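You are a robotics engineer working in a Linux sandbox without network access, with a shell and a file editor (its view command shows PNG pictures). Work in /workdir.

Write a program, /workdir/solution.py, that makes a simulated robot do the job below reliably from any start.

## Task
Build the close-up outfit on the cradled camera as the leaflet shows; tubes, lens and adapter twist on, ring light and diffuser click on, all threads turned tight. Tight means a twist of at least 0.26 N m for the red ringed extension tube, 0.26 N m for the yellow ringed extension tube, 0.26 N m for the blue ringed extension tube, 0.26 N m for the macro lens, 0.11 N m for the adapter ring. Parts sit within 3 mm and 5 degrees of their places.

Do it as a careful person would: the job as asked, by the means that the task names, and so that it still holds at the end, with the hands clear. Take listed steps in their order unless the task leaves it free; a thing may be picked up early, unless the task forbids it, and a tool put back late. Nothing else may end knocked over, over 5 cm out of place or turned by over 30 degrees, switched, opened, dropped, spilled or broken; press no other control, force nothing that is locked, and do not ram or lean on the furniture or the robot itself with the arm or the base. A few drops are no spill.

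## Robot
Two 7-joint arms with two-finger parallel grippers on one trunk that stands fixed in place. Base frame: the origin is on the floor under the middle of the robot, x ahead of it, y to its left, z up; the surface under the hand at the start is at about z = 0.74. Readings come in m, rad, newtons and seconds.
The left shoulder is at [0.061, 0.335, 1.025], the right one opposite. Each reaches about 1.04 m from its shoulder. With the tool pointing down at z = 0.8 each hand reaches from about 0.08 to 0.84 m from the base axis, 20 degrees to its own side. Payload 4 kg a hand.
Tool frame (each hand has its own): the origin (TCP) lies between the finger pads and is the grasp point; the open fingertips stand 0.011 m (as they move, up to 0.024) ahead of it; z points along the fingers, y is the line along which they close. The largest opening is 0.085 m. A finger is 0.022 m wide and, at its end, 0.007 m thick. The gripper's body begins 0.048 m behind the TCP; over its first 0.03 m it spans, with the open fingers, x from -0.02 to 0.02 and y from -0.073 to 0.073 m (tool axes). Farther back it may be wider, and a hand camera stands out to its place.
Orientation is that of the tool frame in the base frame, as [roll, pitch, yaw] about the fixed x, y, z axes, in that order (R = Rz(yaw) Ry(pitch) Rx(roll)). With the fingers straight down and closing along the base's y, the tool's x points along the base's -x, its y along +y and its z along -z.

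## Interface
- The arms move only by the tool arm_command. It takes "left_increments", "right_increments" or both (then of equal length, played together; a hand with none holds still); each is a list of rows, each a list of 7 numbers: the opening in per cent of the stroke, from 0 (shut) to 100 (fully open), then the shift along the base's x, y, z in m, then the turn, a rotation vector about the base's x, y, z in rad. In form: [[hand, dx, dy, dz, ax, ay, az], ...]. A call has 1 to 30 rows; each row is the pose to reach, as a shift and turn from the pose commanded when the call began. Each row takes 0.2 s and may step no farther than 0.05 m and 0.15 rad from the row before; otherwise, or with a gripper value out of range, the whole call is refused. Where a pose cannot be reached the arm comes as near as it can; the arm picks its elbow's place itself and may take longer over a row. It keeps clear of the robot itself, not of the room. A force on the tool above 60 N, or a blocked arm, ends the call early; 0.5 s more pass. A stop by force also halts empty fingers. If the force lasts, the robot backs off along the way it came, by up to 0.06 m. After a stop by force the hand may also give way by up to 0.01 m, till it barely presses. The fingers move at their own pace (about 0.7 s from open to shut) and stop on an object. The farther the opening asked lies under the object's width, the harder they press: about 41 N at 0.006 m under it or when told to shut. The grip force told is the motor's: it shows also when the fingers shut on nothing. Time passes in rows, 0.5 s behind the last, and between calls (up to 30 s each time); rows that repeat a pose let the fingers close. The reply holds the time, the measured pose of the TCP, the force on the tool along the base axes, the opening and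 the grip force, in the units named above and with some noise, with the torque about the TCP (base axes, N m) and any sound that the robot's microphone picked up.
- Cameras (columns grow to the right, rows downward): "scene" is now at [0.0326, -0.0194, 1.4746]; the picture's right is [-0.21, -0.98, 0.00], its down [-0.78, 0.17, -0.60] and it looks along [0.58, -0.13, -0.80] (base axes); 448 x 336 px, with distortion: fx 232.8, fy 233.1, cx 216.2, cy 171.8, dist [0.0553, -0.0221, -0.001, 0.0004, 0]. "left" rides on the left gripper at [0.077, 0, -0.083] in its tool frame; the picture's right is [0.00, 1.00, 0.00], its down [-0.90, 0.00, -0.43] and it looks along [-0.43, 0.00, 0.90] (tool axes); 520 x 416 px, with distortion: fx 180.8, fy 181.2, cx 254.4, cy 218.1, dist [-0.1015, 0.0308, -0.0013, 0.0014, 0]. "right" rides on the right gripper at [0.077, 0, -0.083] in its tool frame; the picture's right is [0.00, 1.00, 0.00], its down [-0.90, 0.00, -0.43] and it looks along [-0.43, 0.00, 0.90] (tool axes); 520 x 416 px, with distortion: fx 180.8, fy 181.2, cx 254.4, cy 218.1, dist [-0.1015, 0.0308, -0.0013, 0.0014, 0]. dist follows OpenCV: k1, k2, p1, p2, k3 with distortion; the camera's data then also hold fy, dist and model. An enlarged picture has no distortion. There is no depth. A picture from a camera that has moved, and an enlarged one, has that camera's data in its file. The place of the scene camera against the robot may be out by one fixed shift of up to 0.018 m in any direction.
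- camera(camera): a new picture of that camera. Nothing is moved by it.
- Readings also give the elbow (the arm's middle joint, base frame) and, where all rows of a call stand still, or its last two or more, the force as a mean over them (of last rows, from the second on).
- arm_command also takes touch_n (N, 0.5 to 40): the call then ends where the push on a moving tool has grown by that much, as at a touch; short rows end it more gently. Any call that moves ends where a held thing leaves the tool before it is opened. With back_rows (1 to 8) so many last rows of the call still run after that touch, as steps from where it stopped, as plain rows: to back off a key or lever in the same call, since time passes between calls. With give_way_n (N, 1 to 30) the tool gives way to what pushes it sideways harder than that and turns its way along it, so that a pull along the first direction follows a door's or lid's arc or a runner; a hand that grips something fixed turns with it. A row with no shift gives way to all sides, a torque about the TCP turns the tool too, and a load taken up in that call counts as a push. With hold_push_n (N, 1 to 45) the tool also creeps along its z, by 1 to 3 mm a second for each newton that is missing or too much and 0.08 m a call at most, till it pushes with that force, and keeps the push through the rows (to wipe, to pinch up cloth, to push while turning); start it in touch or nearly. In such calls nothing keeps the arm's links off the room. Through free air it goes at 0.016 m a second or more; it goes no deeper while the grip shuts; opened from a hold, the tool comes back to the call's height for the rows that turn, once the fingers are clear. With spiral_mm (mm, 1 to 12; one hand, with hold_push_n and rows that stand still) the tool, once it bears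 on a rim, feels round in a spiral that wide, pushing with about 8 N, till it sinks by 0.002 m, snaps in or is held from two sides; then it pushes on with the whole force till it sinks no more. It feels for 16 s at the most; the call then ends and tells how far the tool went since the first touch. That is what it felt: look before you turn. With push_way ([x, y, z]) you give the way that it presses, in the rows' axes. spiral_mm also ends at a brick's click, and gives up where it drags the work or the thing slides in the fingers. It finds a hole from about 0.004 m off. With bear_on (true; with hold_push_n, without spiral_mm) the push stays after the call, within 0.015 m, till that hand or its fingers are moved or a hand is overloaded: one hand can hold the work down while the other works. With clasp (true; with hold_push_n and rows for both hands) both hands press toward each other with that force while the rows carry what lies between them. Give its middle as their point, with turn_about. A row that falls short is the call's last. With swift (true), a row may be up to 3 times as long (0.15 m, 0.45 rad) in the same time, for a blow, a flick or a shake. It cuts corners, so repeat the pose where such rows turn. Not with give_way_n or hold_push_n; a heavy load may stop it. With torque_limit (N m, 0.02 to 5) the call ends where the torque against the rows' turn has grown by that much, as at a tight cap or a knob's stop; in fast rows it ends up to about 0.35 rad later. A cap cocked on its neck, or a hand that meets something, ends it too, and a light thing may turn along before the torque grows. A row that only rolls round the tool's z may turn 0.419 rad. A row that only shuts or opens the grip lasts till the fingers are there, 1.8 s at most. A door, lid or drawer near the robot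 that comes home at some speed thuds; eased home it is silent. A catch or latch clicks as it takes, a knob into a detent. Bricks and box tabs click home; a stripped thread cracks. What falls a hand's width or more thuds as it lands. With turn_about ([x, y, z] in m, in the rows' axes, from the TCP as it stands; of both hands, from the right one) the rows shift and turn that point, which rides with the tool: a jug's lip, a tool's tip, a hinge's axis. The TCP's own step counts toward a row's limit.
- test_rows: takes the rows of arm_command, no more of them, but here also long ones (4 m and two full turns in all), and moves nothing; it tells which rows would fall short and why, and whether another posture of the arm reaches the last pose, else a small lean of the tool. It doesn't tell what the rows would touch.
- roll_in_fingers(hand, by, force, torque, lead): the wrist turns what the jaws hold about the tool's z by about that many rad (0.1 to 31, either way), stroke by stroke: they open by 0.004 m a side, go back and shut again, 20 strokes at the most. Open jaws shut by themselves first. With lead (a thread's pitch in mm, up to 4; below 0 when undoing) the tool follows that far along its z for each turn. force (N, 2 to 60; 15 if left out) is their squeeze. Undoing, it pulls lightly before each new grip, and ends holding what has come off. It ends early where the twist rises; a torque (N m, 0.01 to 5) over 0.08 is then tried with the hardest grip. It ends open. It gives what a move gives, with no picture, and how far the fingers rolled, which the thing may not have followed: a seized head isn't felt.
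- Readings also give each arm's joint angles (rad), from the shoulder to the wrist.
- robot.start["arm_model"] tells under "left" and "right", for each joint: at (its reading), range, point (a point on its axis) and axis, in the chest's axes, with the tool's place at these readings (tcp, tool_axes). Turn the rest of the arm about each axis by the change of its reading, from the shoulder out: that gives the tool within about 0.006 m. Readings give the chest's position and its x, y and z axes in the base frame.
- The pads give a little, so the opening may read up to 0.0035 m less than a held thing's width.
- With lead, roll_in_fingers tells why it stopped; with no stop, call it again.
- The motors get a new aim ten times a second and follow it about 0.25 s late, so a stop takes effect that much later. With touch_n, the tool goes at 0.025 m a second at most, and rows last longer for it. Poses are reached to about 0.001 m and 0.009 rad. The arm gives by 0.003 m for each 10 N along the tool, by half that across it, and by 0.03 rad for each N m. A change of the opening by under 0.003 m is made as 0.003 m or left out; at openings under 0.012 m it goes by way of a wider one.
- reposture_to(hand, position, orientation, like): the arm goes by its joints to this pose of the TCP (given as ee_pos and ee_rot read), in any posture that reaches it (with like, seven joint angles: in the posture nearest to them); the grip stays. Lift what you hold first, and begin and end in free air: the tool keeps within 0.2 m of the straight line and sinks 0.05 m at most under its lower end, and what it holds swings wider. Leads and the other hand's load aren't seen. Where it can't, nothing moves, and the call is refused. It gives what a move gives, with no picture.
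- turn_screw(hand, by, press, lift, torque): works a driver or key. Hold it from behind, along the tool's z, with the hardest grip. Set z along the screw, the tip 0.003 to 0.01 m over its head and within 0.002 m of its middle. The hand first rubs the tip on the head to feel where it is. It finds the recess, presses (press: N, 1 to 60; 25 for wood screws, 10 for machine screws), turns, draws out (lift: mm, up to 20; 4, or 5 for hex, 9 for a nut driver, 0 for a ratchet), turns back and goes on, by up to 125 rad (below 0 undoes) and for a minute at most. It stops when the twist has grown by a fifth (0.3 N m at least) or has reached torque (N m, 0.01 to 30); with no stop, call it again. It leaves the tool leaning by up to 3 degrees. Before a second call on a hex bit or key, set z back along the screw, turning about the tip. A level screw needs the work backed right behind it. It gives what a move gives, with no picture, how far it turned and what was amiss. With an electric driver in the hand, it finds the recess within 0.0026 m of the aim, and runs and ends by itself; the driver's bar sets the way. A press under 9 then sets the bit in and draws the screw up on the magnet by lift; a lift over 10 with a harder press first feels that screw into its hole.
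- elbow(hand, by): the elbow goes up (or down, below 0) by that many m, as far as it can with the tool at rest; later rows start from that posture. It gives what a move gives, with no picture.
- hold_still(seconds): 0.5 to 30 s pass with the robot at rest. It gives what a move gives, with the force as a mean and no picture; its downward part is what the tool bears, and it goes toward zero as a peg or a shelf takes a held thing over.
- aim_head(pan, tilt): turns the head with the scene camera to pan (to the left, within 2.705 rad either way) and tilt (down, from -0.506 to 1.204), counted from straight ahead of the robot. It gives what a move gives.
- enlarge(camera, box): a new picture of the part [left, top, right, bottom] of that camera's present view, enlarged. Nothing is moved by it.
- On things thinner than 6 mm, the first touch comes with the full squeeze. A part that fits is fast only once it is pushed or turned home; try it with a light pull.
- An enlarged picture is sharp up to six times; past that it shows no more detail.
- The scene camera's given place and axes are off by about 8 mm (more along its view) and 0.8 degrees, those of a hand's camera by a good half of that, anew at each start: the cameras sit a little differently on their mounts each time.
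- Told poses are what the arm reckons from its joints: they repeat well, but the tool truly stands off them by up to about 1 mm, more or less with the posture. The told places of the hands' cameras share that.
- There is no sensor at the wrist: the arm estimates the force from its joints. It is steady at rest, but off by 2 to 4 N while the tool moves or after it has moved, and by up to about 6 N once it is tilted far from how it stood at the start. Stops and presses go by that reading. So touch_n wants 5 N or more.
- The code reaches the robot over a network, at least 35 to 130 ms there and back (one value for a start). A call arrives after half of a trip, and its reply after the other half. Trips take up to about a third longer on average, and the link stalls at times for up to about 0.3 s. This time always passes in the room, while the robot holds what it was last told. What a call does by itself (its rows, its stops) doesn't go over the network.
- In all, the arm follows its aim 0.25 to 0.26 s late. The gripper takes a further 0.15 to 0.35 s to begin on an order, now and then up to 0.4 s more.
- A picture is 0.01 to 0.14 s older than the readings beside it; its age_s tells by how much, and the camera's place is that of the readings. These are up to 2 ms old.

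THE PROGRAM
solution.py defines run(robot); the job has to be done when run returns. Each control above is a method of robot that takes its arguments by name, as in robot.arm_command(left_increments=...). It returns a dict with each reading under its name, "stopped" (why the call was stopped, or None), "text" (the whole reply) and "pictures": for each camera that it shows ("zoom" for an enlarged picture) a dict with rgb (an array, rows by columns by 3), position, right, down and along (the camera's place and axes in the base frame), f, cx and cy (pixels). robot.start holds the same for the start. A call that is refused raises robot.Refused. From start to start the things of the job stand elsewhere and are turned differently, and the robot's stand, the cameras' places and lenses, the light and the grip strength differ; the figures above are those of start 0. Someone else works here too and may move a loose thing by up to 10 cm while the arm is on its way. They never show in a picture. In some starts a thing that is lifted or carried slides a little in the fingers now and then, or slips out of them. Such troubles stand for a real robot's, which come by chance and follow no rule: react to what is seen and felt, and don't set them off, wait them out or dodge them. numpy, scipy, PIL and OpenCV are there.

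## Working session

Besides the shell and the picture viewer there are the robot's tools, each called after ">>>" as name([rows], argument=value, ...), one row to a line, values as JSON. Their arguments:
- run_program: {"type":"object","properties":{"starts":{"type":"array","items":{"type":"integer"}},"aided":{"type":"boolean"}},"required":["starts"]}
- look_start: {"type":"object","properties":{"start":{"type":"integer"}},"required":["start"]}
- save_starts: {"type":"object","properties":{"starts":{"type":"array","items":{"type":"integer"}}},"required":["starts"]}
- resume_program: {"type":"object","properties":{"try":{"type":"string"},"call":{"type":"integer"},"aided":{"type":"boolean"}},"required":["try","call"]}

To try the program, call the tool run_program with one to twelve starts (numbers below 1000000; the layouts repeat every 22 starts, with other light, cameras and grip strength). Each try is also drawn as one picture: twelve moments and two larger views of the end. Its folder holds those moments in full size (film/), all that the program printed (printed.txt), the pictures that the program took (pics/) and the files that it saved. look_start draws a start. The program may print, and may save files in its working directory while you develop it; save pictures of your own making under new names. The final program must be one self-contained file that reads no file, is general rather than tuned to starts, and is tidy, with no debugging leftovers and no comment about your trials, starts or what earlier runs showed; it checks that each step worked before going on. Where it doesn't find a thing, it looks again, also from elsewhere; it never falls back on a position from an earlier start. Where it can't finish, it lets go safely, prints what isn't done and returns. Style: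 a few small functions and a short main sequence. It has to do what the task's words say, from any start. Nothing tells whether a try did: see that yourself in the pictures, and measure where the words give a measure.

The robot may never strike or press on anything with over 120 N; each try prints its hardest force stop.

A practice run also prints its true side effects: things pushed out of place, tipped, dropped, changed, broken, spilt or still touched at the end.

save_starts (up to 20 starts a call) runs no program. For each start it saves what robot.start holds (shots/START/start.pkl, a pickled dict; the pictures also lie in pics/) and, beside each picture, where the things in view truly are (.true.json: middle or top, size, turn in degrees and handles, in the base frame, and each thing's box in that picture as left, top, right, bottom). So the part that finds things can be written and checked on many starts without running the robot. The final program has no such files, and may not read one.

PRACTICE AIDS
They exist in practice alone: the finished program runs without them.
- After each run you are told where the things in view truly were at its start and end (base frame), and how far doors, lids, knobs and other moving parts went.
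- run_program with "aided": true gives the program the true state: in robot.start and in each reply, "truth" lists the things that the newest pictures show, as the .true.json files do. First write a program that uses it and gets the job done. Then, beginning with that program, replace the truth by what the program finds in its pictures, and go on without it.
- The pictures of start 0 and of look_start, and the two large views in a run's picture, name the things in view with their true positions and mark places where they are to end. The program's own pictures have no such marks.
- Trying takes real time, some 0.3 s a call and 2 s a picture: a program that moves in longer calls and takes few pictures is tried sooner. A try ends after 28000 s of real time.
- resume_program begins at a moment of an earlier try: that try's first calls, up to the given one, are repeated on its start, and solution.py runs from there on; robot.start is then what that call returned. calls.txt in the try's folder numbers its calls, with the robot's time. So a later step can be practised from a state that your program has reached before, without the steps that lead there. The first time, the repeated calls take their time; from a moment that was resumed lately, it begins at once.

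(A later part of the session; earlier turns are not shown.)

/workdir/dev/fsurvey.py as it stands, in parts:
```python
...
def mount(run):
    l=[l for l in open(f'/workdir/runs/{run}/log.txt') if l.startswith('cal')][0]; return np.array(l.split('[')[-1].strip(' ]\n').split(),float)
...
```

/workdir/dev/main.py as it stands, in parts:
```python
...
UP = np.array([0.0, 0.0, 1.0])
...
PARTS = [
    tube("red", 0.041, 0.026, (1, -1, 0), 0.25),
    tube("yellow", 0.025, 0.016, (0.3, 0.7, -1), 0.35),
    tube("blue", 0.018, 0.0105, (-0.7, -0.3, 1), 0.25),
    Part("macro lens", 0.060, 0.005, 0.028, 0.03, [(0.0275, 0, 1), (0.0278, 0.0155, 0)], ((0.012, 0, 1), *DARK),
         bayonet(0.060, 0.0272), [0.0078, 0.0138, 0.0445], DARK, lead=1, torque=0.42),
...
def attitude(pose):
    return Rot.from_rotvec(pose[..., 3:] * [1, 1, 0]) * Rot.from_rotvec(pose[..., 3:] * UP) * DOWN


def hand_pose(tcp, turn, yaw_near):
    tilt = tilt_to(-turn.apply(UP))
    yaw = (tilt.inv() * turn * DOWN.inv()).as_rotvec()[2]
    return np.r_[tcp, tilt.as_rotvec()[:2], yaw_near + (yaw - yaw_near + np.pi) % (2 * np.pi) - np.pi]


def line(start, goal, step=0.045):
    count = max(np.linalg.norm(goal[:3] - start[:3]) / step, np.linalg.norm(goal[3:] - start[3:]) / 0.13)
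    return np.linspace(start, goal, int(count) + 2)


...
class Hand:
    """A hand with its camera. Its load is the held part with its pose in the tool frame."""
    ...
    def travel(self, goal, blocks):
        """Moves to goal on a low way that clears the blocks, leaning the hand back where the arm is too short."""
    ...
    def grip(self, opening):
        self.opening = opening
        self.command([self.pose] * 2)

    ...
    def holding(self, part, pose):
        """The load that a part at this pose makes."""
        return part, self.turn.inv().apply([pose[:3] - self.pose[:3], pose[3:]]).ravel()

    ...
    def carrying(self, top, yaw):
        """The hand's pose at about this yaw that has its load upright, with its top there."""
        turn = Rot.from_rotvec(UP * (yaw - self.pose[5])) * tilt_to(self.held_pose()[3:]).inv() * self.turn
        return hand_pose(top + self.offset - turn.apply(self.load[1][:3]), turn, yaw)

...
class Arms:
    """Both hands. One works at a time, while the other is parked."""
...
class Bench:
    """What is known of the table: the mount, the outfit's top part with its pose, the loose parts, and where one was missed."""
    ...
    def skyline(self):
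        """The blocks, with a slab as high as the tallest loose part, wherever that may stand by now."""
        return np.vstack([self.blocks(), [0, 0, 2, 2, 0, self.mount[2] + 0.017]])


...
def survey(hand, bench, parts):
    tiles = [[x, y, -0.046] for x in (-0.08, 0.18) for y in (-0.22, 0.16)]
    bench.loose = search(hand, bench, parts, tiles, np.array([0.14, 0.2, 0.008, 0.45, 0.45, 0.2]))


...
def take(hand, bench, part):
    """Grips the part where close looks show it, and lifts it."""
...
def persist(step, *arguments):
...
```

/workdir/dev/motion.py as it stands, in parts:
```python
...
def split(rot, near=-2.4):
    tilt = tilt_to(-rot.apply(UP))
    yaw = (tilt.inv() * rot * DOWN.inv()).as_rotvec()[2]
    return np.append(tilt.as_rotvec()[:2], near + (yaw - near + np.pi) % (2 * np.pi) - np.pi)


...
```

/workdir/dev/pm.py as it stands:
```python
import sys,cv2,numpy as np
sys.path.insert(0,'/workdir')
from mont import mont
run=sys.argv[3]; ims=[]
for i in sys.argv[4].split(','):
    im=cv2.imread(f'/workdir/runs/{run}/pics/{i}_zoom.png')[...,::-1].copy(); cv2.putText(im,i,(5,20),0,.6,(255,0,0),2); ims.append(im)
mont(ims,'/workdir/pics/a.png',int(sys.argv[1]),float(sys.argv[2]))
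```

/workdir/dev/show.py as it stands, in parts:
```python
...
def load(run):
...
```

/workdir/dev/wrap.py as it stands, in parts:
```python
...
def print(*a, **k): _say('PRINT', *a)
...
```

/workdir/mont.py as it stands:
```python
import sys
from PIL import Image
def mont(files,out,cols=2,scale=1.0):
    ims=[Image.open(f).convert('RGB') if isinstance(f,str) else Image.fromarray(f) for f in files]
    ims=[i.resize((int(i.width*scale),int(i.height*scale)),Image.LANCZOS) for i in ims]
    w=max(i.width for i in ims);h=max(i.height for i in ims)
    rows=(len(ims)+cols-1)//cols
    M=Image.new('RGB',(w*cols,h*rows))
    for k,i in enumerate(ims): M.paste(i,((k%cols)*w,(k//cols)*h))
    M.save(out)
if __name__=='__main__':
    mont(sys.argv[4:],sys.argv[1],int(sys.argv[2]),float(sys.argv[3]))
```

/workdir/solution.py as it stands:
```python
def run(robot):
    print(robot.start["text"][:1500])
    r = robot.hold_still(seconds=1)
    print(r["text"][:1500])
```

>>> resume_program(try="027_start118", call=226, aided=true)

```text
start 118: the program ran to its end; ended at 545 s after 1 calls; force stops 0; side effects: none; picture: runs/030_start118/film.png
truly, at the start (base frame, m): red ringed extension tube middle [0.598, 0.193, 0.768], turned -48.0 degrees; yellow ringed extension tube middle [0.776, 0.167, 0.76], turned -92.0 degrees; blue ringed extension tube middle [0.715, 0.05, 0.757], turned -90.0 degrees; macro lens middle [0.582, -0.123, 0.778], turned -27.0 degrees; adapter ring middle [0.695, -0.04, 0.758], turned -90.0 degrees; ring light middle [0.74, -0.221, 0.756], turned -91.0 degrees; diffuser ring middle [0.777, -0.08, 0.756], turned -90.0 degrees; cradled camera body middle [0.597, -0.015, 0.774], turned -90.0 degrees; close-up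 work board middle [0.665, -0.015, 0.755], turned -90.0 degrees; blue plug middle [0.55, 0.46, 0.746], turned -90.0 degrees; white plug middle [0.55, -0.48, 0.745], turned -90.0 degrees; red plug middle [0.55, 0.5, 0.746], turned -90.0 degrees; green plug middle [0.547, -0.514, 0.746], turned -90.0 degrees; white lead middle [0.72, -0.48, 0.743]; yellow plug middle [0.539, -0.551, 0.747], turned -90.0 degrees
truly, at the end (base frame, m): red ringed extension tube middle [0.59, -0.019, 0.807], turned -112.0 degrees; yellow ringed extension tube middle [0.59, -0.019, 0.835], turned -156.0 degrees; blue ringed extension tube middle [0.59, -0.019, 0.852], turned -149.0 degrees; macro lens middle [0.59, -0.019, 0.886], turned -92.0 degrees; adapter ring middle [0.59, -0.019, 0.922], turned -91.0 degrees; ring light middle [0.612, -0.127, 0.756], turned 167.0 degrees; diffuser ring middle [0.777, -0.08, 0.756], turned -90.0 degrees; cradled camera body middle [0.597, -0.015, 0.774], turned -91.0 degrees; close-up work board middle [0.665, -0.015, 0.755], turned -90.0 degrees; yellow plug middle [0.539, -0.551, 0.747], turned -90.0 degrees; green plug middle [0.547, -0.514, 0.746], turned -90.0 degrees; white plug middle [0.55, -0.48, 0.745], turned -90.0 degrees
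t: 543.5
left_ee_pos: [0.3958, 0.0121, 0.9825]
left_ee_rot: [1.575, -0.002, 0.005]
left_force: [3.2, -1.7, -0.6]
left_moment: [-0.28, 0.13, -0.27]
left_width: 0.0
left_finger_force: 25.9
left_joint angles: [-0.408, 0.991, -0.599, 2.218, -1.508, 1.077, 1.525]
left_elbow: [0.3789, 0.475, 1.2581]
right_ee_pos: [0.25, -0.5798, 1.0504]
right_ee_rot: [-3.14, 0.005, -0.597]
right_force: [1.1, 0.2, -2.7]
right_moment: [-0.13, 0.23, 0.1]
right_width: 0.0851
right_finger_force: 0.0
right_joint angles: [-0.698, 0.024, 0.232, 1.822, -0.005, 1.3, 0.337]
right_elbow: [0.0663, -0.3422, 1.4452]
chest position: [0.0, -0.0001, 1.0249]
chest axes: [[1.0, 0.0, 0.0], [0.0, 1.0, 0.0], [0.0, 0.0, 1.0]]
head pan, tilt: [0.054, 0.752]
t: 545.1
left_ee_pos: [0.3958, 0.0121, 0.9825]
left_ee_rot: [1.575, -0.002, 0.005]
left_force: [3.3, -1.7, -0.6]
left_mean force: [3.25, -1.76, -0.64]
left_moment: [-0.29, 0.13, -0.29]
left_width: 0.0
left_finger_force: 25.2
left_joint angles: [-0.408, 0.991, -0.599, 2.218, -1.508, 1.077, 1.525]
left_elbow: [0.3789, 0.475, 1.2581]
right_ee_pos: [0.2503, -0.5797, 1.0504]
right_ee_rot: [3.141, 0.005, -0.595]
right_force: [1.4, 0.3, -3.0]
right_mean force: [1.3, 0.16, -2.84]
right_moment: [-0.14, 0.26, 0.11]
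right_width: 0.0851
right_finger_force: 0.0
right_joint angles: [-0.698, 0.026, 0.232, 1.822, -0.005, 1.3, 0.335]
right_elbow: [0.0663, -0.3422, 1.4452]
chest position: [0.0, -0.0001, 1.0249]
chest axes: [[1.0, 0.0, 0.0], [0.0, 1.0, 0.0], [0.0, 0.0, 1.0]]
head pan, tilt: [0.054, 0.752]
```

>>> resume_program(try="027_start118", call=228, aided=true)

```text
start 118: the program ran to its end; ended at 550 s after 1 calls; force stops 0; side effects: none; picture: runs/031_start118/film.png
truly, at the start (base frame, m): red ringed extension tube middle [0.598, 0.193, 0.768], turned -48.0 degrees; yellow ringed extension tube middle [0.776, 0.167, 0.76], turned -92.0 degrees; blue ringed extension tube middle [0.715, 0.05, 0.757], turned -90.0 degrees; macro lens middle [0.582, -0.123, 0.778], turned -27.0 degrees; adapter ring middle [0.695, -0.04, 0.758], turned -90.0 degrees; ring light middle [0.74, -0.221, 0.756], turned -91.0 degrees; diffuser ring middle [0.777, -0.08, 0.756], turned -90.0 degrees; cradled camera body middle [0.597, -0.015, 0.774], turned -90.0 degrees; close-up work board middle [0.665, -0.015, 0.755], turned -90.0 degrees; blue plug middle [0.55, 0.46, 0.746], turned -90.0 degrees; white plug middle [0.55, -0.48, 0.745], turned -90.0 degrees; red plug middle [0.55, 0.5, 0.746], turned -90.0 degrees; green plug middle [0.547, -0.514, 0.746], turned -90.0 degrees; white lead middle [0.72, -0.48, 0.743]; yellow plug middle [0.539, -0.551, 0.747], turned -90.0 degrees
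truly, at the end (base frame, m): adapter ring middle [0.59, -0.019, 0.922], turned -91.0 degrees; ring light middle [0.612, -0.127, 0.756], turned 167.0 degrees; diffuser ring middle [0.777, -0.08, 0.756], turned -90.0 degrees; cradled camera body middle [0.597, -0.015, 0.774], turned -91.0 degrees; close-up work board middle [0.665, -0.015, 0.755], turned -90.0 degrees; white plug middle [0.55, -0.48, 0.745], turned -90.0 degrees; green plug middle [0.547, -0.514, 0.746], turned -90.0 degrees; white lead middle [0.72, -0.48, 0.743]; yellow plug middle [0.539, -0.551, 0.747], turned -90.0 degrees; green lead middle [0.72, -0.515, 0.743]; yellow lead middle [0.72, -0.55, 0.743]
t: 548.1
left_ee_pos: [0.5264, -0.1874, 0.8106]
left_ee_rot: [-3.141, 0.0, -0.995]
left_force: [0.4, -0.5, 0.6]
left_moment: [0.18, 0.0, 0.02]
left_width: 0.0
left_finger_force: 25.9
left_joint angles: [0.894, 1.18, 0.229, 0.606, -0.215, 1.37, 0.234]
left_elbow: [0.3079, 0.03, 1.1841]
right_ee_pos: [0.2503, -0.5798, 1.0504]
right_ee_rot: [3.141, 0.005, -0.595]
right_force: [1.7, 0.6, -2.5]
right_moment: [-0.25, 0.38, 0.17]
right_width: 0.0851
right_finger_force: 0.0
right_joint angles: [-0.698, 0.026, 0.232, 1.822, -0.005, 1.3, 0.335]
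right_elbow: [0.0663, -0.3422, 1.4452]
left joints allow a turn about the tool's z of: [2.967, -3.491]
chest position: [0.0, -0.0001, 1.0249]
chest axes: [[1.0, 0.0, 0.0], [0.0, 1.0, 0.0], [0.0, 0.0, 1.0]]
head pan, tilt: [0.054, 0.752]
t: 549.7
left_ee_pos: [0.5264, -0.1872, 0.8104]
left_ee_rot: [-3.141, 0.0, -0.995]
left_force: [0.5, -0.6, 0.7]
left_mean force: [0.45, -0.58, 0.67]
left_moment: [0.17, 0.0, 0.04]
left_width: 0.0
left_finger_force: 25.2
left_joint angles: [0.894, 1.178, 0.229, 0.607, -0.215, 1.37, 0.234]
left_elbow: [0.3079, 0.03, 1.1841]
right_ee_pos: [0.2503, -0.5797, 1.0504]
right_ee_rot: [3.141, 0.005, -0.595]
right_force: [1.6, 0.7, -2.5]
right_mean force: [1.57, 0.52, -2.41]
right_moment: [-0.26, 0.36, 0.18]
right_width: 0.0851
right_finger_force: 0.0
right_joint angles: [-0.698, 0.026, 0.232, 1.822, -0.005, 1.3, 0.335]
right_elbow: [0.0663, -0.3422, 1.4452]
chest position: [0.0, -0.0001, 1.0249]
chest axes: [[1.0, 0.0, 0.0], [0.0, 1.0, 0.0], [0.0, 0.0, 1.0]]
head pan, tilt: [0.054, 0.752]
```

```bash
cd /workdir; export OMP_NUM_THREADS=1 OPENBLAS_NUM_THREADS=1; cat > dev/path118.py <<'E'
import sys; sys.path.insert(0,'/workdir/dev')
from main import *
import main
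np.set_printoptions(precision=3,suppress=True,linewidth=200)
h=Hand.__new__(Hand); h.side='left'; h.mirror=np.array([1,-1]*3); h.width=0.017; h.opening=0
h.turn=Rot.from_euler('xyz',[1.575,-0.002,0.005]); h.pose=hand_pose(np.array([0.3958,0.0121,0.9825]),h.turn,-(1.525+.6))
print(h.pose)
b=Bench(np.array([0.59,-0.019,0.7915])); b.top=PARTS[4]; b.seat=np.r_[0.59,-0.019,0.932,UP]
b.loose={'diffuser':np.r_[0.777,-0.08,0.765,UP]}
h.load=h.holding(PARTS[5],np.r_[0.3958,0.0121-0.013,0.9825-0.0337,0,1,0])
goal=hand_pose(np.array([0.5264,-0.1874,0.8106]),Rot.from_euler('xyz',[-3.141,0,-0.995]),-1)
def follow(*goals):
    way=[h.pose]
    for g in goals: way+=list(line(way[-1],g)[1:])
    for i,w in enumerate(way): print(i,w,(w[:3]+attitude(w).apply(h.load[1][:3])))
h.follow=follow
h.travel(goal,b.skyline())
E
python3 dev/path118.py; grep -h -A16 "^> hand_over" runs/02[56]_start*/log.txt | grep "hand_over\| L arm\|TROUBLE" | cut -c1-150 | awk '/hand_over/{n++} {print}' | grep -c hand_over;  grep -h "^> take.*ring light\|^> hand_over" runs/02[56]_start*/log.txt | grep -A1 "ring light" | grep -c hand_over
```

```text
[ 0.396  0.012  0.983 -1.567 -0.008  0.003]
0 [ 0.396  0.012  0.983 -1.567 -0.008  0.003] [ 0.396 -0.001  0.949]
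1 [ 0.396  0.012  0.983 -1.567 -0.008  0.003] [ 0.396 -0.001  0.949]
2 [ 0.405 -0.001  0.971 -1.462 -0.007 -0.064] [ 0.407 -0.011  0.936]
3 [ 0.413 -0.015  0.96  -1.358 -0.007 -0.13 ] [ 0.418 -0.02   0.924]
4 [ 0.422 -0.028  0.948 -1.253 -0.006 -0.197] [ 0.429 -0.03   0.913]
5 [ 0.431 -0.041  0.937 -1.149 -0.006 -0.263] [ 0.439 -0.04   0.902]
6 [ 0.439 -0.054  0.925 -1.044 -0.005 -0.33 ] [ 0.45  -0.05   0.891]
7 [ 0.448 -0.068  0.914 -0.94  -0.005 -0.396] [ 0.461 -0.06   0.881]
8 [ 0.457 -0.081  0.905 -0.835 -0.004 -0.463] [ 0.472 -0.07   0.874]
9 [ 0.465 -0.094  0.9   -0.731 -0.004 -0.529] [ 0.482 -0.081  0.871]
10 [ 0.474 -0.108  0.895 -0.626 -0.003 -0.596] [ 0.493 -0.093  0.868]
11 [ 0.483 -0.121  0.89  -0.522 -0.003 -0.662] [ 0.504 -0.104  0.865]
12 [ 0.492 -0.134  0.884 -0.418 -0.002 -0.729] [ 0.514 -0.116  0.862]
13 [ 0.5   -0.148  0.878 -0.313 -0.002 -0.795] [ 0.524 -0.129  0.858]
14 [ 0.509 -0.161  0.871 -0.209 -0.001 -0.862] [ 0.534 -0.142  0.854]
15 [ 0.518 -0.174  0.865 -0.104 -0.001 -0.928] [ 0.545 -0.155  0.85 ]
16 [ 0.526 -0.187  0.854  0.    -0.    -0.995] [ 0.555 -0.169  0.841]
17 [ 0.526 -0.187  0.811  0.    -0.    -0.995] [ 0.555 -0.169  0.797]
17
13
```

```bash
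cd /workdir; grep -H "^SURVEY" runs/02[3-6]_start*/log.txt | grep "ring light\|diffuser" | cut -c6-140; grep -h "side effects\|dropp" runs/*/printed.txt | head -3; ls runs/027_start118 runs/029_start118
```

```text
025_start0/log.txt:SURVEY ring light true [ 0.1257 -0.2126 -0.0349] 10 err [-1.  4.  2.] 9
025_start16/log.txt:SURVEY diffuser true [ 0.0991  0.0837 -0.0348] 180 err [0. 1. 0.] 180
025_start16/log.txt:SURVEY diffuser true [-0.0609 -0.1773 -0.0348] 9 err [1. 4. 3.] 9
025_start3/log.txt:SURVEY ring light true [ 0.0613 -0.103  -0.0356] 0 err [-3. -2.  4.] 1
025_start3/log.txt:SURVEY diffuser true [ 0.1173 -0.01   -0.0356] 0 err [-3. -0.  6.] 1
025_start5/log.txt:SURVEY ring light true [ 0.0651 -0.1127 -0.0349] 0 err [-1. -1.  3.] 1
025_start7/log.txt:SURVEY ring light true [ 0.0694 -0.1003 -0.0338] 180 err [-0.  0. -4.] 179
025_start7/log.txt:SURVEY ring light true [-0.0596 -0.1743 -0.0338] 0 err [1. 2. 2.] 1
025_start8/log.txt:SURVEY diffuser true [ 0.0827  0.0734 -0.0232] 14 err [-1.  1.  3.] 14
025_start8/log.txt:SURVEY diffuser true [-0.0623 -0.1776 -0.0352] 9 err [2. 4. 4.] 9
025_start8/log.txt:SURVEY diffuser true [-0.0623 -0.1746 -0.0352] 9 err [2. 3. 3.] 9
025_start9/log.txt:SURVEY ring light true [ 0.0767 -0.1104 -0.0353] 0 err [-1.  4.  6.] 1
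025_start9/log.txt:SURVEY diffuser true [ 0.0987 -0.0234 -0.0353] 0 err [ 0. -1.  4.] 1
026_start10/log.txt:SURVEY ring light true [ 0.0657 -0.0776 -0.0217] 19 err [-1. -0.  4.] 19
026_start10/log.txt:SURVEY diffuser true [ 0.0857 -0.0376 -0.0237] 14 err [-1. -1.  3.] 14
026_start11/log.txt:SURVEY ring light true [ 0.0419 -0.0584 -0.0118] 34 err [-2. -6.  2.] 34
026_start14/log.txt:SURVEY ring light true [ 0.1158 -0.1191 -0.035 ] 0 err [-1.  3.  4.] 0
026_start14/log.txt:SURVEY diffuser true [ 0.1508  0.4839 -0.039 ] 180 err [-1. -0. -1.] 180
026_start14/log.txt:SURVEY diffuser true [-0.0352 -0.1491 -0.035 ] 0 err [0. 2. 3.] 1
026_start15/log.txt:SURVEY ring light true [ 0.0373 -0.0584 -0.0117] 35 err [-0. -6.  1.] 35
026_start17/log.txt:SURVEY ring light true [ 0.1026 -0.1444 -0.0353] 0 err [-2.  3.  4.] 1
026_start17/log.txt:SURVEY diffuser true [ 0.1316 -0.0124 -0.0353] 0 err [-1.  1.  5.] 0
026_start18/log.txt:SURVEY diffuser true [ 0.1262 -0.0129 -0.0351] 0 err [-1.  2.  5.] 0
026_start19/log.txt:SURVEY ring light true [ 0.0755 -0.1354 -0.035 ] 0 err [-1.  1.  2.] 1
026_start19/log.txt:SURVEY diffuser true [ 0.1615 -0.0324 -0.035 ] 0 err [-2.  1.  2.] 1
026_start20/log.txt:SURVEY diffuser true [ 0.1061 -0.0032 -0.0342] 0 err [ 1.  1. -1.] 2
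026_start8/log.txt:SURVEY ring light true [ 0.0858 -0.1147 -0.0354] 0 err [0. 4. 5.] 0
runs/027_start118:
calls.txt
film
film.png
pics
printed.txt
solution.py

runs/029_start118:
calls.txt
film
film.png
printed.txt
solution.py
```

```bash
cd /workdir; cat dev/main.py > solution.py; cat >> solution.py <<'E'


def run(robot):
    arms = Arms(robot)
    bench = Bench(persist(find_mount, arms.right))
    hand, part = arms.right, PARTS[5]
    survey(hand, bench, [part] + [p for p in PARTS if p is not part])
    take(hand, bench, part)
    k = int(robot.start['pictures']['scene']['rgb'].sum())
    h, where = [0.05, 0.1, 0.15, 0.2, 0.28][k % 5], [(-0.17, -0.05), (0.03, -0.14)][k // 5 % 2]
    hand.travel(hand.carrying(np.r_[bench.mount[:2] + where, 0.757 + h], hand.pose[5]), bench.skyline())
    print('height', h, 'over', 'table' if where[0] < 0 else 'board', 'width', hand.width)
    hand.grip(0.04)
    r = robot.hold_still(seconds=3)
    print([l for l in r['text'].split('\n') if 'heard' in l])
E
```

```text
(no output)
```

>>> run_program(starts=[8,30,52,74,96,4,26,48,70,92], aided=true)

```text
start 8: the program ran to its end; ended at 75 s after 38 calls; force stops 0; side effects: none; picture: runs/032_start8/film.png
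truly, at the start (base frame, m): red ringed extension tube middle [0.598, 0.193, 0.768], turned -48.0 degrees; yellow ringed extension tube middle [0.776, 0.167, 0.76], turned -92.0 degrees; blue ringed extension tube middle [0.715, 0.05, 0.757], turned -90.0 degrees; macro lens middle [0.582, -0.123, 0.778], turned -27.0 degrees; adapter ring middle [0.695, -0.04, 0.758], turned -90.0 degrees; ring light middle [0.74, -0.221, 0.756], turned -91.0 degrees; diffuser ring middle [0.777, -0.08, 0.756], turned -90.0 degrees; blue plug middle [0.549, 0.46, 0.746], turned -90.0 degrees; cradled camera body middle [0.597, -0.015, 0.774], turned -90.0 degrees; red plug middle [0.549, 0.5, 0.746], turned -90.0 degrees; close-up work board middle [0.665, -0.015, 0.755], turned -90.0 degrees; blue lead middle [0.72, 0.46, 0.743]
truly, at the end (base frame, m): red ringed extension tube middle [0.598, 0.193, 0.768], turned -48.0 degrees; yellow ringed extension tube middle [0.776, 0.167, 0.76], turned -92.0 degrees; blue ringed extension tube middle [0.715, 0.05, 0.757], turned -90.0 degrees; macro lens middle [0.582, -0.123, 0.778], turned -27.0 degrees; adapter ring middle [0.695, -0.04, 0.758], turned -90.0 degrees; ring light middle [0.624, -0.17, 0.784], turned -91.0 degrees; diffuser ring middle [0.777, -0.08, 0.756], turned -90.0 degrees; cradled camera body middle [0.597, -0.015, 0.774], turned -90.0 degrees; close-up work board middle [0.665, -0.015, 0.755], turned -90.0 degrees; white plug middle [0.55, -0.48, 0.745], turned -90.0 degrees; white lead middle [0.72, -0.48, 0.743]; green plug middle [0.547, -0.514, 0.746], turned -90.0 degrees; green lead middle [0.72, -0.515, 0.743]; close-up leaflet middle [0.954, 0.018, 0.873], turned -88.0 degrees; yellow plug middle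 [0.539, -0.551, 0.747], turned -90.0 degrees; yellow lead middle [0.72, -0.55, 0.743]
height 0.15 over board width 0.0196
[]

start 30: the program ran to its end; ended at 76 s after 38 calls; force stops 0; side effects: none; picture: runs/032_start30/film.png
truly, at the start (base frame, m): red ringed extension tube middle [0.598, 0.193, 0.768], turned -48.0 degrees; yellow ringed extension tube middle [0.776, 0.167, 0.76], turned -92.0 degrees; blue ringed extension tube middle [0.715, 0.05, 0.757], turned -90.0 degrees; macro lens middle [0.582, -0.123, 0.778], turned -27.0 degrees; adapter ring middle [0.695, -0.04, 0.758], turned -90.0 degrees; ring light middle [0.74, -0.221, 0.756], turned -91.0 degrees; diffuser ring middle [0.777, -0.08, 0.756], turned -90.0 degrees; cradled camera body middle [0.597, -0.015, 0.774], turned -90.0 degrees; close-up work board middle [0.665, -0.015, 0.755], turned -90.0 degrees; white plug middle [0.55, -0.48, 0.745], turned -90.0 degrees; green plug middle [0.547, -0.514, 0.746], turned -90.0 degrees
truly, at the end (base frame, m): red ringed extension tube middle [0.598, 0.193, 0.768], turned -48.0 degrees; yellow ringed extension tube middle [0.776, 0.167, 0.76], turned -92.0 degrees; blue ringed extension tube middle [0.715, 0.05, 0.757], turned -90.0 degrees; macro lens middle [0.582, -0.123, 0.778], turned -27.0 degrees; adapter ring middle [0.695, -0.04, 0.758], turned -90.0 degrees; ring light middle [0.793, -0.394, 0.748], turned 58.0 degrees; diffuser ring middle [0.777, -0.08, 0.756], turned -90.0 degrees; cradled camera body middle [0.597, -0.015, 0.774], turned -90.0 degrees; close-up work board middle [0.665, -0.015, 0.755], turned -90.0 degrees; white plug middle [0.55, -0.48, 0.745], turned -90.0 degrees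; red plug middle [0.55, 0.5, 0.746], turned -90.0 degrees; white lead middle [0.72, -0.48, 0.743]; blue plug middle [0.55, 0.46, 0.746], turned -90.0 degrees; green plug middle [0.547, -0.514, 0.746], turned -90.0 degrees; close-up leaflet middle [0.954, 0.018, 0.873], turned -88.0 degrees
height 0.28 over board width 0.0195
[]

start 52: the program ran to its end; ended at 103 s after 50 calls; force stops 0; side effects: none; picture: runs/032_start52/film.png
truly, at the start (base frame, m): red ringed extension tube middle [0.598, 0.193, 0.768], turned -48.0 degrees; yellow ringed extension tube middle [0.776, 0.167, 0.76], turned -92.0 degrees; blue ringed extension tube middle [0.715, 0.05, 0.757], turned -90.0 degrees; macro lens middle [0.582, -0.123, 0.778], turned -27.0 degrees; adapter ring middle [0.695, -0.04, 0.758], turned -90.0 degrees; ring light middle [0.74, -0.221, 0.756], turned -91.0 degrees; diffuser ring middle [0.777, -0.08, 0.756], turned -90.0 degrees; cradled camera body middle [0.597, -0.015, 0.774], turned -90.0 degrees; close-up work board middle [0.665, -0.015, 0.755], turned -90.0 degrees; white plug middle [0.55, -0.48, 0.745], turned -90.0 degrees; green plug middle [0.547, -0.514, 0.746], turned -90.0 degrees; blue plug middle [0.55, 0.46, 0.746], turned -90.0 degrees
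truly, at the end (base frame, m): red ringed extension tube middle [0.598, 0.193, 0.768], turned -48.0 degrees; yellow ringed extension tube middle [0.776, 0.167, 0.76], turned -92.0 degrees; blue ringed extension tube middle [0.715, 0.05, 0.757], turned -90.0 degrees; macro lens middle [0.582, -0.123, 0.778], turned -27.0 degrees; adapter ring middle [0.695, -0.04, 0.758], turned -90.0 degrees; ring light middle [0.889, -0.475, 0.752], turned 167.0 degrees; diffuser ring middle [0.777, -0.08, 0.756], turned -90.0 degrees; cradled camera body middle [0.597, -0.015, 0.774], turned -90.0 degrees; close-up work board middle [0.665, -0.015, 0.755], turned -90.0 degrees; white plug middle [0.549, -0.48, 0.745], turned -90.0 degrees; red plug middle [0.55, 0.5, 0.746], turned -90.0 degrees; white lead middle [0.719, -0.479, 0.742]; blue plug middle [0.55, 0.46, 0.746], turned -90.0 degrees; green plug middle [0.548, -0.514, 0.746], turned -90.0 degrees
height 0.28 over board width 0.0195
[]

start 74: the program crashed; ended at 67 s after 35 calls; force stops 0; side effects: none; picture: runs/032_start74/film.png
truly, at the start (base frame, m): red ringed extension tube middle [0.598, 0.193, 0.768], turned -48.0 degrees; yellow ringed extension tube middle [0.776, 0.167, 0.76], turned -92.0 degrees; blue ringed extension tube middle [0.715, 0.05, 0.757], turned -90.0 degrees; macro lens middle [0.582, -0.123, 0.778], turned -27.0 degrees; adapter ring middle [0.695, -0.04, 0.758], turned -90.0 degrees; ring light middle [0.74, -0.221, 0.756], turned -91.0 degrees; diffuser ring middle [0.777, -0.08, 0.756], turned -90.0 degrees; cradled camera body middle [0.597, -0.015, 0.774], turned -90.0 degrees; close-up work board middle [0.665, -0.015, 0.755], turned -90.0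 degrees; blue plug middle [0.55, 0.46, 0.746], turned -90.0 degrees; red plug middle [0.55, 0.5, 0.746], turned -90.0 degrees; blue lead middle [0.72, 0.46, 0.743]
truly, at the end (base frame, m): red ringed extension tube middle [0.598, 0.193, 0.768], turned -48.0 degrees; yellow ringed extension tube middle [0.776, 0.167, 0.76], turned -92.0 degrees; blue ringed extension tube middle [0.715, 0.05, 0.757], turned -90.0 degrees; macro lens middle [0.582, -0.123, 0.778], turned -27.0 degrees; adapter ring middle [0.695, -0.04, 0.758], turned -90.0 degrees; ring light middle [0.743, -0.221, 0.756], turned -91.0 degrees; diffuser ring middle [0.777, -0.08, 0.756], turned -90.0 degrees; white lead middle [0.72, -0.48, 0.743]; close-up work board middle [0.665, -0.015, 0.755], turned -90.0 degrees; green lead middle [0.72, -0.515, 0.743]; white plug middle [0.89, -0.48, 0.745], turned -90.0 degrees; cradled camera body middle [0.597, -0.015, 0.774], turned -90.0 degrees; yellow lead middle [0.72, -0.55, 0.743]; white plug middle [0.55, -0.48, 0.745], turned -90.0 degrees; green plug middle [0.893, -0.514, 0.746], turned -90.0 degrees; green plug middle [0.547, -0.514, 0.746], turned -90.0 degrees
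Traceback (most recent call last):
  File "solution.py", line 770, in run
    take(hand, bench, part)
    ~~~~^^^^^^^^^^^^^^^^^^^
  File "solution.py", line 601, in take
    require(not hand.feel(drawn_back(hand.pose, 0.03), 20, 0.005), f"the {part.name} does not come up")
    ~~~~~~~^^^^^^^^^^^^^^^^^^^^^^^^^^^^^^^^^^^^^^^^^^^^^^^^^^^^^^^^^^^^^^^^^^^^^^^^^^^^^^^^^^^^^^^^^^^^
  File "solution.py", line 70, in require
    raise Trouble(complaint)
<run_path>.Trouble: the ring light does not come up

start 96: the program ran to its end; ended at 74 s after 38 calls; force stops 0; side effects: none; picture: runs/032_start96/film.png
truly, at the start (base frame, m): red ringed extension tube middle [0.598, 0.193, 0.768], turned -48.0 degrees; yellow ringed extension tube middle [0.776, 0.167, 0.76], turned -92.0 degrees; blue ringed extension tube middle [0.715, 0.05, 0.757], turned -90.0 degrees; macro lens middle [0.582, -0.123, 0.778], turned -27.0 degrees; adapter ring middle [0.695, -0.04, 0.758], turned -90.0 degrees; ring light middle [0.74, -0.221, 0.756], turned -91.0 degrees; diffuser ring middle [0.777, -0.08, 0.756], turned -90.0 degrees; cradled camera body middle [0.597, -0.015, 0.774], turned -90.0 degrees; blue plug middle [0.55, 0.46, 0.746], turned -90.0 degrees; close-up work board middle [0.665, -0.015, 0.755], turned -90.0 degrees; red plug middle [0.55, 0.5, 0.746], turned -90.0 degrees; white plug middle [0.55, -0.48, 0.745], turned -90.0 degrees; blue lead middle [0.72, 0.46, 0.743]; green plug middle [0.547, -0.514, 0.746], turned -90.0 degrees; red lead middle [0.72, 0.5, 0.743]
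truly, at the end (base frame, m): red ringed extension tube middle [0.598, 0.193, 0.768], turned -48.0 degrees; yellow ringed extension tube middle [0.776, 0.167, 0.76], turned -92.0 degrees; blue ringed extension tube middle [0.715, 0.05, 0.757], turned -90.0 degrees; macro lens middle [0.582, -0.123, 0.778], turned -27.0 degrees; adapter ring middle [0.695, -0.04, 0.758], turned -90.0 degrees; ring light middle [0.417, -0.212, 0.748], turned -90.0 degrees; diffuser ring middle [0.777, -0.08, 0.756], turned -90.0 degrees; cradled camera body middle [0.597, -0.015, 0.774], turned -90.0 degrees; close-up work board middle [0.665, -0.015, 0.755], turned -90.0 degrees; red plug middle [0.55, 0.5, 0.746], turned -90.0 degrees; blue plug middle [0.55, 0.46, 0.746], turned -90.0 degrees
height 0.28 over table width 0.0196
[]

start 4: the program ran to its end; ended at 99 s after 53 calls; force stops 0; side effects: none; picture: runs/032_start4/film.png
truly, at the start (base frame, m): red ringed extension tube middle [0.454, 0.143, 0.766], turned -133.0 degrees; yellow ringed extension tube middle [0.758, -0.234, 0.76], turned 2.0 degrees; blue ringed extension tube middle [0.701, 0.001, 0.757], turned 156.0 degrees; macro lens middle [0.54, -0.263, 0.778], turned -17.0 degrees; adapter ring middle [0.645, -0.09, 0.758], turned -90.0 degrees; ring light middle [0.64, -0.217, 0.756], turned -90.0 degrees; diffuser ring middle [0.727, -0.13, 0.756], turned -90.0 degrees; cradled camera body middle [0.547, -0.065, 0.774], turned -90.0 degrees; close-up work board middle [0.615, -0.065, 0.755], turned -90.0 degrees; blue plug middle [0.5, 0.41, 0.746], turned -90.0 degrees; red plug middle [0.5, 0.45, 0.746], turned -90.0 degrees; blue lead middle [0.67, 0.41, 0.743];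 red lead middle [0.67, 0.45, 0.743]; white plug middle [0.5, -0.53, 0.745], turned -90.0 degrees
truly, at the end (base frame, m): red ringed extension tube middle [0.454, 0.143, 0.766], turned -133.0 degrees; yellow ringed extension tube middle [0.758, -0.234, 0.76], turned 2.0 degrees; blue ringed extension tube middle [0.701, 0.001, 0.757], turned 156.0 degrees; macro lens middle [0.54, -0.263, 0.778], turned -17.0 degrees; adapter ring middle [0.645, -0.09, 0.758], turned -90.0 degrees; ring light middle [0.37, -0.137, 0.748], turned -91.0 degrees; diffuser ring middle [0.727, -0.13, 0.756], turned -90.0 degrees; cradled camera body middle [0.547, -0.065, 0.774], turned -90.0 degrees; close-up work board middle [0.615, -0.065, 0.755], turned -90.0 degrees; red plug middle [0.5, 0.45, 0.746], turned -90.0 degrees; white plug middle [0.5, -0.53, 0.745], turned -90.0 degrees; blue plug middle [0.5, 0.41, 0.746], turned -90.0 degrees; green plug middle [0.497, -0.564, 0.746], turned -90.0 degrees
height 0.1 over table width 0.0196
[]

start 26: the program ran to its end; ended at 93 s after 47 calls; force stops 0; side effects: none; picture: runs/032_start26/film.png
truly, at the start (base frame, m): red ringed extension tube middle [0.454, 0.143, 0.766], turned -133.0 degrees; yellow ringed extension tube middle [0.758, -0.234, 0.76], turned 2.0 degrees; blue ringed extension tube middle [0.701, 0.001, 0.757], turned 156.0 degrees; macro lens middle [0.54, -0.263, 0.778], turned -17.0 degrees; adapter ring middle [0.645, -0.09, 0.758], turned -90.0 degrees; ring light middle [0.64, -0.217, 0.756], turned -90.0 degrees; diffuser ring middle [0.727, -0.13, 0.756], turned -90.0 degrees; cradled camera body middle [0.547, -0.065, 0.774], turned -90.0 degrees; close-up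 work board middle [0.615, -0.065, 0.755], turned -90.0 degrees; blue plug middle [0.499, 0.41, 0.746], turned -90.0 degrees
truly, at the end (base frame, m): red ringed extension tube middle [0.454, 0.143, 0.766], turned -133.0 degrees; yellow ringed extension tube middle [0.758, -0.234, 0.76], turned 2.0 degrees; blue ringed extension tube middle [0.701, 0.001, 0.757], turned 156.0 degrees; macro lens middle [0.54, -0.263, 0.778], turned -17.0 degrees; adapter ring middle [0.645, -0.09, 0.758], turned -90.0 degrees; ring light middle [0.37, -0.145, 0.748], turned -91.0 degrees; diffuser ring middle [0.727, -0.13, 0.756], turned -90.0 degrees; cradled camera body middle [0.547, -0.065, 0.774], turned -90.0 degrees; close-up work board middle [0.615, -0.065, 0.755], turned -90.0 degrees; red plug middle [0.499, 0.45, 0.746], turned -90.0 degrees; blue plug middle [0.499, 0.41, 0.746], turned -90.0 degrees; white plug middle [0.5, -0.53, 0.745], turned -90.0 degrees
height 0.15 over table width 0.0198
[]

start 48: the program ran to its end; ended at 113 s after 59 calls; force stops 0; side effects: none; picture: runs/032_start48/film.png
truly, at the start (base frame, m): red ringed extension tube middle [0.454, 0.143, 0.766], turned -133.0 degrees; yellow ringed extension tube middle [0.758, -0.234, 0.76], turned 2.0 degrees; blue ringed extension tube middle [0.701, 0.001, 0.757], turned 156.0 degrees; macro lens middle [0.54, -0.263, 0.778], turned -17.0 degrees; adapter ring middle [0.645, -0.09, 0.758], turned -90.0 degrees; ring light middle [0.64, -0.217, 0.756], turned -90.0 degrees; diffuser ring middle [0.727, -0.13, 0.756], turned -90.0 degrees; cradled camera body middle [0.547, -0.065, 0.774], turned -90.0 degrees; close-up work board middle [0.615, -0.065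, 0.755], turned -90.0 degrees; blue plug middle [0.5, 0.41, 0.746], turned -90.0 degrees; red plug middle [0.5, 0.45, 0.746], turned -90.0 degrees; blue lead middle [0.67, 0.41, 0.743]; red lead middle [0.67, 0.45, 0.743]; white plug middle [0.5, -0.53, 0.745], turned -90.0 degrees
truly, at the end (base frame, m): red ringed extension tube middle [0.454, 0.143, 0.766], turned -133.0 degrees; yellow ringed extension tube middle [0.758, -0.234, 0.76], turned 2.0 degrees; blue ringed extension tube middle [0.701, 0.001, 0.757], turned 156.0 degrees; macro lens middle [0.54, -0.263, 0.778], turned -17.0 degrees; adapter ring middle [0.645, -0.09, 0.758], turned -90.0 degrees; ring light middle [0.572, -0.219, 0.787], turned -80.0 degrees; diffuser ring middle [0.727, -0.13, 0.756], turned -90.0 degrees; cradled camera body middle [0.547, -0.065, 0.774], turned -90.0 degrees; close-up work board middle [0.615, -0.065, 0.755], turned -90.0 degrees; white plug middle [0.5, -0.53, 0.745], turned -90.0 degrees; white lead middle [0.67, -0.53, 0.743]; green plug middle [0.497, -0.564, 0.746], turned -90.0 degrees; green lead middle [0.67, -0.565, 0.743]; close-up leaflet middle [0.905, -0.06, 0.873], turned -91.0 degrees; yellow plug middle [0.489, -0.601, 0.747], turned -90.0 degrees; yellow lead middle [0.67, -0.6, 0.743]
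height 0.1 over board width 0.0196
[]

start 70: the program ran to its end; ended at 84 s after 47 calls; force stops 0; side effects: none; picture: runs/032_start70/film.png
truly, at the start (base frame, m): red ringed extension tube middle [0.454, 0.143, 0.766], turned -133.0 degrees; yellow ringed extension tube middle [0.758, -0.234, 0.76], turned 2.0 degrees; blue ringed extension tube middle [0.701, 0.001, 0.757], turned 156.0 degrees; macro lens middle [0.54, -0.263, 0.778], turned -17.0 degrees; adapter ring middle [0.645, -0.09, 0.758], turned -90.0 degrees; ring light middle [0.64, -0.217, 0.756], turned -90.0 degrees; diffuser ring middle [0.727, -0.13, 0.756], turned -90.0 degrees; cradled camera body middle [0.547, -0.065, 0.774], turned -90.0 degrees; close-up work board middle [0.615, -0.065, 0.755], turned -90.0 degrees; white plug middle [0.5, -0.53, 0.745], turned -90.0 degrees; blue plug middle [0.499, 0.41, 0.746], turned -90.0 degrees; green plug middle [0.497, -0.564, 0.746], turned -90.0 degrees; red plug middle [0.499, 0.45, 0.746], turned -90.0 degrees; yellow plug middle [0.489, -0.601, 0.747], turned -90.0 degrees; white lead middle [0.67, -0.53, 0.743]
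truly, at the end (base frame, m): red ringed extension tube middle [0.454, 0.143, 0.766], turned -133.0 degrees; yellow ringed extension tube middle [0.758, -0.234, 0.76], turned 2.0 degrees; blue ringed extension tube middle [0.701, 0.001, 0.757], turned 156.0 degrees; macro lens middle [0.54, -0.263, 0.778], turned -17.0 degrees; adapter ring middle [0.645, -0.09, 0.758], turned -90.0 degrees; ring light middle [0.583, -0.254, 0.79], turned -81.0 degrees; diffuser ring middle [0.727, -0.13, 0.756], turned -90.0 degrees; cradled camera body middle [0.547, -0.065, 0.774], turned -90.0 degrees; close-up work board middle [0.615, -0.065, 0.755], turned -90.0 degrees; white plug middle [0.5, -0.53, 0.745], turned -90.0 degrees; white lead middle [0.67, -0.53, 0.743]; green plug middle [0.497, -0.564, 0.746], turned -90.0 degrees; close-up leaflet middle [0.905, -0.06, 0.873], turned -91.0 degrees; green lead middle [0.67, -0.565, 0.743]; red plug middle [0.499, 0.45, 0.746], turned -90.0 degrees; blue plug middle [0.499, 0.41, 0.746], turned -90.0 degrees
height 0.2 over board width 0.0196
[]

start 92: the program ran to its end; ended at 102 s after 53 calls; force stops 0; side effects: none; picture: runs/032_start92/film.png
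truly, at the start (base frame, m): red ringed extension tube middle [0.454, 0.143, 0.766], turned -133.0 degrees; yellow ringed extension tube middle [0.758, -0.234, 0.76], turned 2.0 degrees; blue ringed extension tube middle [0.701, 0.001, 0.757], turned 156.0 degrees; macro lens middle [0.54, -0.263, 0.778], turned -17.0 degrees; adapter ring middle [0.645, -0.09, 0.758], turned -90.0 degrees; ring light middle [0.64, -0.217, 0.756], turned -90.0 degrees; diffuser ring middle [0.727, -0.13, 0.756], turned -90.0 degrees; cradled camera body middle [0.547, -0.065, 0.774], turned -90.0 degrees; close-up work board middle [0.615, -0.065, 0.755], turned -90.0 degrees; blue plug middle [0.5, 0.41, 0.746], turned -90.0 degrees; white plug middle [0.5, -0.53, 0.745], turned -90.0 degrees; red plug middle [0.5, 0.45, 0.746], turned -90.0 degrees
truly, at the end (base frame, m): red ringed extension tube middle [0.454, 0.143, 0.766], turned -133.0 degrees; yellow ringed extension tube middle [0.758, -0.234, 0.76], turned 2.0 degrees; blue ringed extension tube middle [0.701, 0.001, 0.757], turned 156.0 degrees; macro lens middle [0.54, -0.263, 0.778], turned -17.0 degrees; adapter ring middle [0.645, -0.09, 0.758], turned -90.0 degrees; ring light middle [0.368, -0.233, 0.748], turned -91.0 degrees; diffuser ring middle [0.727, -0.13, 0.756], turned -90.0 degrees; cradled camera body middle [0.547, -0.065, 0.774], turned -90.0 degrees; close-up work board middle [0.615, -0.065, 0.755], turned -90.0 degrees; red plug middle [0.5, 0.45, 0.746], turned -90.0 degrees; blue plug middle [0.5, 0.41, 0.746], turned -90.0 degrees
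height 0.2 over table width 0.0197
[]
```

```bash
cd /workdir; grep -A14 "^> put_on.*ring light" runs/028_start118/log.txt | cut -c1-260; grep -A12 "^> click.*ring light" runs/028_start118/log.txt | cut -c1-260; sed -n 243,270p runs/027_start118/calls.txt | tr '\n' ';'; python3 dev/pm.py 3 0.8 027_start118 284,288,294,300,309,322
```

```text
> put_on t=561.4 ring light
   test ['every row is in reach']
  #223 564.3 R arm_11  [ 0.6072 -0.0446  0.9809  0.0052 -0.0014  0.585 ] F=[1.5, -0.3, -3.6] w=0.0195 q=[ 0.4  0.8 -0.1  0.8  0.1  1.5  0.1] 
   fit[57] ring light [ 0.5891 -0.0173  0.9642] ax=[-0.01 -0.    1.  ] 0deg d=[ 0.2  0.2 -1.3] q=0.56 m=0.66 err=[ 0.2  0.8 -0.3] tilt=0
  #225 565.6 R arm_2  [ 0.6088 -0.0444  0.9705  0.0027  0.0078  0.585 ] F=[0.9, 0.2, -2.8] w=0.0195 q=[ 0.4  0.8 -0.1  0.8  0.1  1.5  0.1] 
  #226 567.7 R arm_7 {'touch_n': 6} [ 0.6085 -0.0449  0.9642  0.0044  0.0089  0.583 ] F=[1.5, 1.2, 0.3] w=0.0195 q=[ 0.4  0.8 -0.1  0.9  0.1  1.5  0.1] ["stopped in row 7 (right hand): the force on the tool changed by as much as was asked; the commanded pose n
  #227 569.1 R arm_1  [ 0.6079 -0.0451  0.9637  0.0044  0.0089  0.583 ] F=[0.4, 0.9, -3.8] w=0.0376 q=[ 0.4  0.8 -0.1  0.9  0.1  1.5  0.1] 
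  #228 570.1 R arm_2  [ 0.608  -0.0448  1.0134 -0.0027  0.003   0.583 ] F=[0.2, 0.8, -1.9] w=0.0376 q=[ 0.4  0.8 -0.1  0.7  0.1  1.6  0.1] 
> inspect t=570.1 ring light
  #229 572.1 R arm_4  [ 0.5897 -0.0177  0.997   0.0048  0.0049  0.505 ] F=[0.3, 0.7, -2.4] w=0.0851 q=[ 0.5  0.8 -0.1  0.8  0.1  1.5 -0.1] 
   fit[58] ring light [ 0.5904 -0.0177  0.9495] ax=[ 0.02 -0.03  1.  ] 2deg d=[ 0.8 -0.3  0.9] q=0.78 m=0.96 err=[0.2 1.6 0. ] tilt=2
> click t=572.1 ring light
  #231 573.9 R arm_2  [ 0.5903 -0.0177  0.9728 -0.0026 -0.0048  0.505 ] F=[0.8, 0.6, -1.3] w=0.0624 q=[ 0.5  0.8 -0.1  0.9  0.1  1.5 -0.1] 
  #232 575.5 R arm_5 {'touch_n': 6} [ 0.5905 -0.0174  0.9662 -0.0004  0.002   0.504 ] F=[0.8, 1.9, 2.2] w=0.0624 q=[ 0.5  0.8 -0.1  0.9  0.1  1.4 -0.1] 
  #233 577.0 R arm_2 {'hold_push_n': 14} [ 0.5907 -0.0172  0.964   0.0047 -0.0077  0.504 ] F=[-0.2, 1.7, 3.8] w=0.0616 q=[ 0.5  0.8 -0.1  0.9  0.1  1.4 -0.1] 
> click t=572.1 ring light
  #231 573.9 R arm_2  [ 0.5903 -0.0177  0.9728 -0.0026 -0.0048  0.505 ] F=[0.8, 0.6, -1.3] w=0.0624 q=[ 0.5  0.8 -0.1  0.9  0.1  1.5 -0.1] 
  #232 575.5 R arm_5 {'touch_n': 6} [ 0.5905 -0.0174  0.9662 -0.0004  0.002   0.504 ] F=[0.8, 1.9, 2.2] w=0.0624 q=[ 0.5  0.8 -0.1  0.9  0.1  1.4 -0.1] 
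  #233 577.0 R arm_2 {'hold_push_n': 14} [ 0.5907 -0.0172  0.964   0.0047 -0.0077  0.504 ] F=[-0.2, 1.7, 3.8] w=0.0616 q=[ 0.5  0.8 -0.1  0.9  0.1  1.4 -0.1] 
  #234 578.5 R arm_2 {'hold_push_n': 20} [ 0.5912 -0.0172  0.9604  0.0092 -0.0052  0.504 ] F=[-0.4, 0.8, 14.5] w=0.0611 q=[ 0.5  0.8 -0.1  0.9  0.1  1.4 -0.1] ['heard: snap']
  #235 579.3 R arm_1  [ 0.5912 -0.0172  0.9604  0.0083 -0.0034  0.504 ] F=[-0.4, 0.9, 14.4] w=0.0611 q=[ 0.5  0.8 -0.1  0.9  0.1  1.4 -0.1] 
  #236 580.8 R arm_2  [ 0.5899 -0.0182  0.9989 -0.0005 -0.0003  0.505 ] F=[1.0, 0.0, -2.7] w=0.0624 q=[ 0.5  0.8 -0.1  0.8  0.1  1.5 -0.1] 
> inspect t=580.8 ring light
  #237 583.0 R arm_4  [ 0.5898 -0.0171  0.9968  0.0004  0.0002  0.496 ] F=[0.9, -0.4, -1.1] w=0.0851 q=[ 0.5  0.8 -0.1  0.8  0.1  1.5 -0.1] 
   fit[59] ring light [ 0.5901 -0.0172  0.9427] ax=[-0.01  0.    1.  ] 0deg d=[ 0.6  0.1 -5.9] q=0.79 m=0.97 err=[0.2 0.8 1.2] tilt=0
> take t=583.0 diffuser
   test ['every row is in reach']
  #240 586.5 R arm_11  [ 0.7888 -0.129   0.8587  0.0672 -0.1822  0.3972] F=[0.4, -0.4, -2.1] w=0.0851 q=[ 0.2  1.2 -0.1  0.5  0.   1.3  0.1] 
243 568.5 s test_rows;244 571.3 s arm_command;245 571.4 s enlarge;246 572.1 s test_rows;247 574.2 s arm_command;248 575.5 s arm_command;249 575.5 s enlarge;250 577.4 s arm_command;251 578.8 s arm_command;252 580.5 s arm_command;253 580.7 s test_rows;254 583.5 s arm_command;255 583.6 s enlarge;256 584.8 s arm_command;257 586.7 s arm_command;258 587.9 s arm_command;259 588.9 s arm_command;260 591.7 s arm_command;261 591.8 s enlarge;262 592.9 s arm_command;263 594.5 s arm_command;264 596.1 s arm_command;265 597.6 s arm_command;266 598.4 s arm_command;267 599.4 s arm_command;268 601.2 s arm_command;269 601.3 s enlarge;270 601.8 s test_rows;
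```

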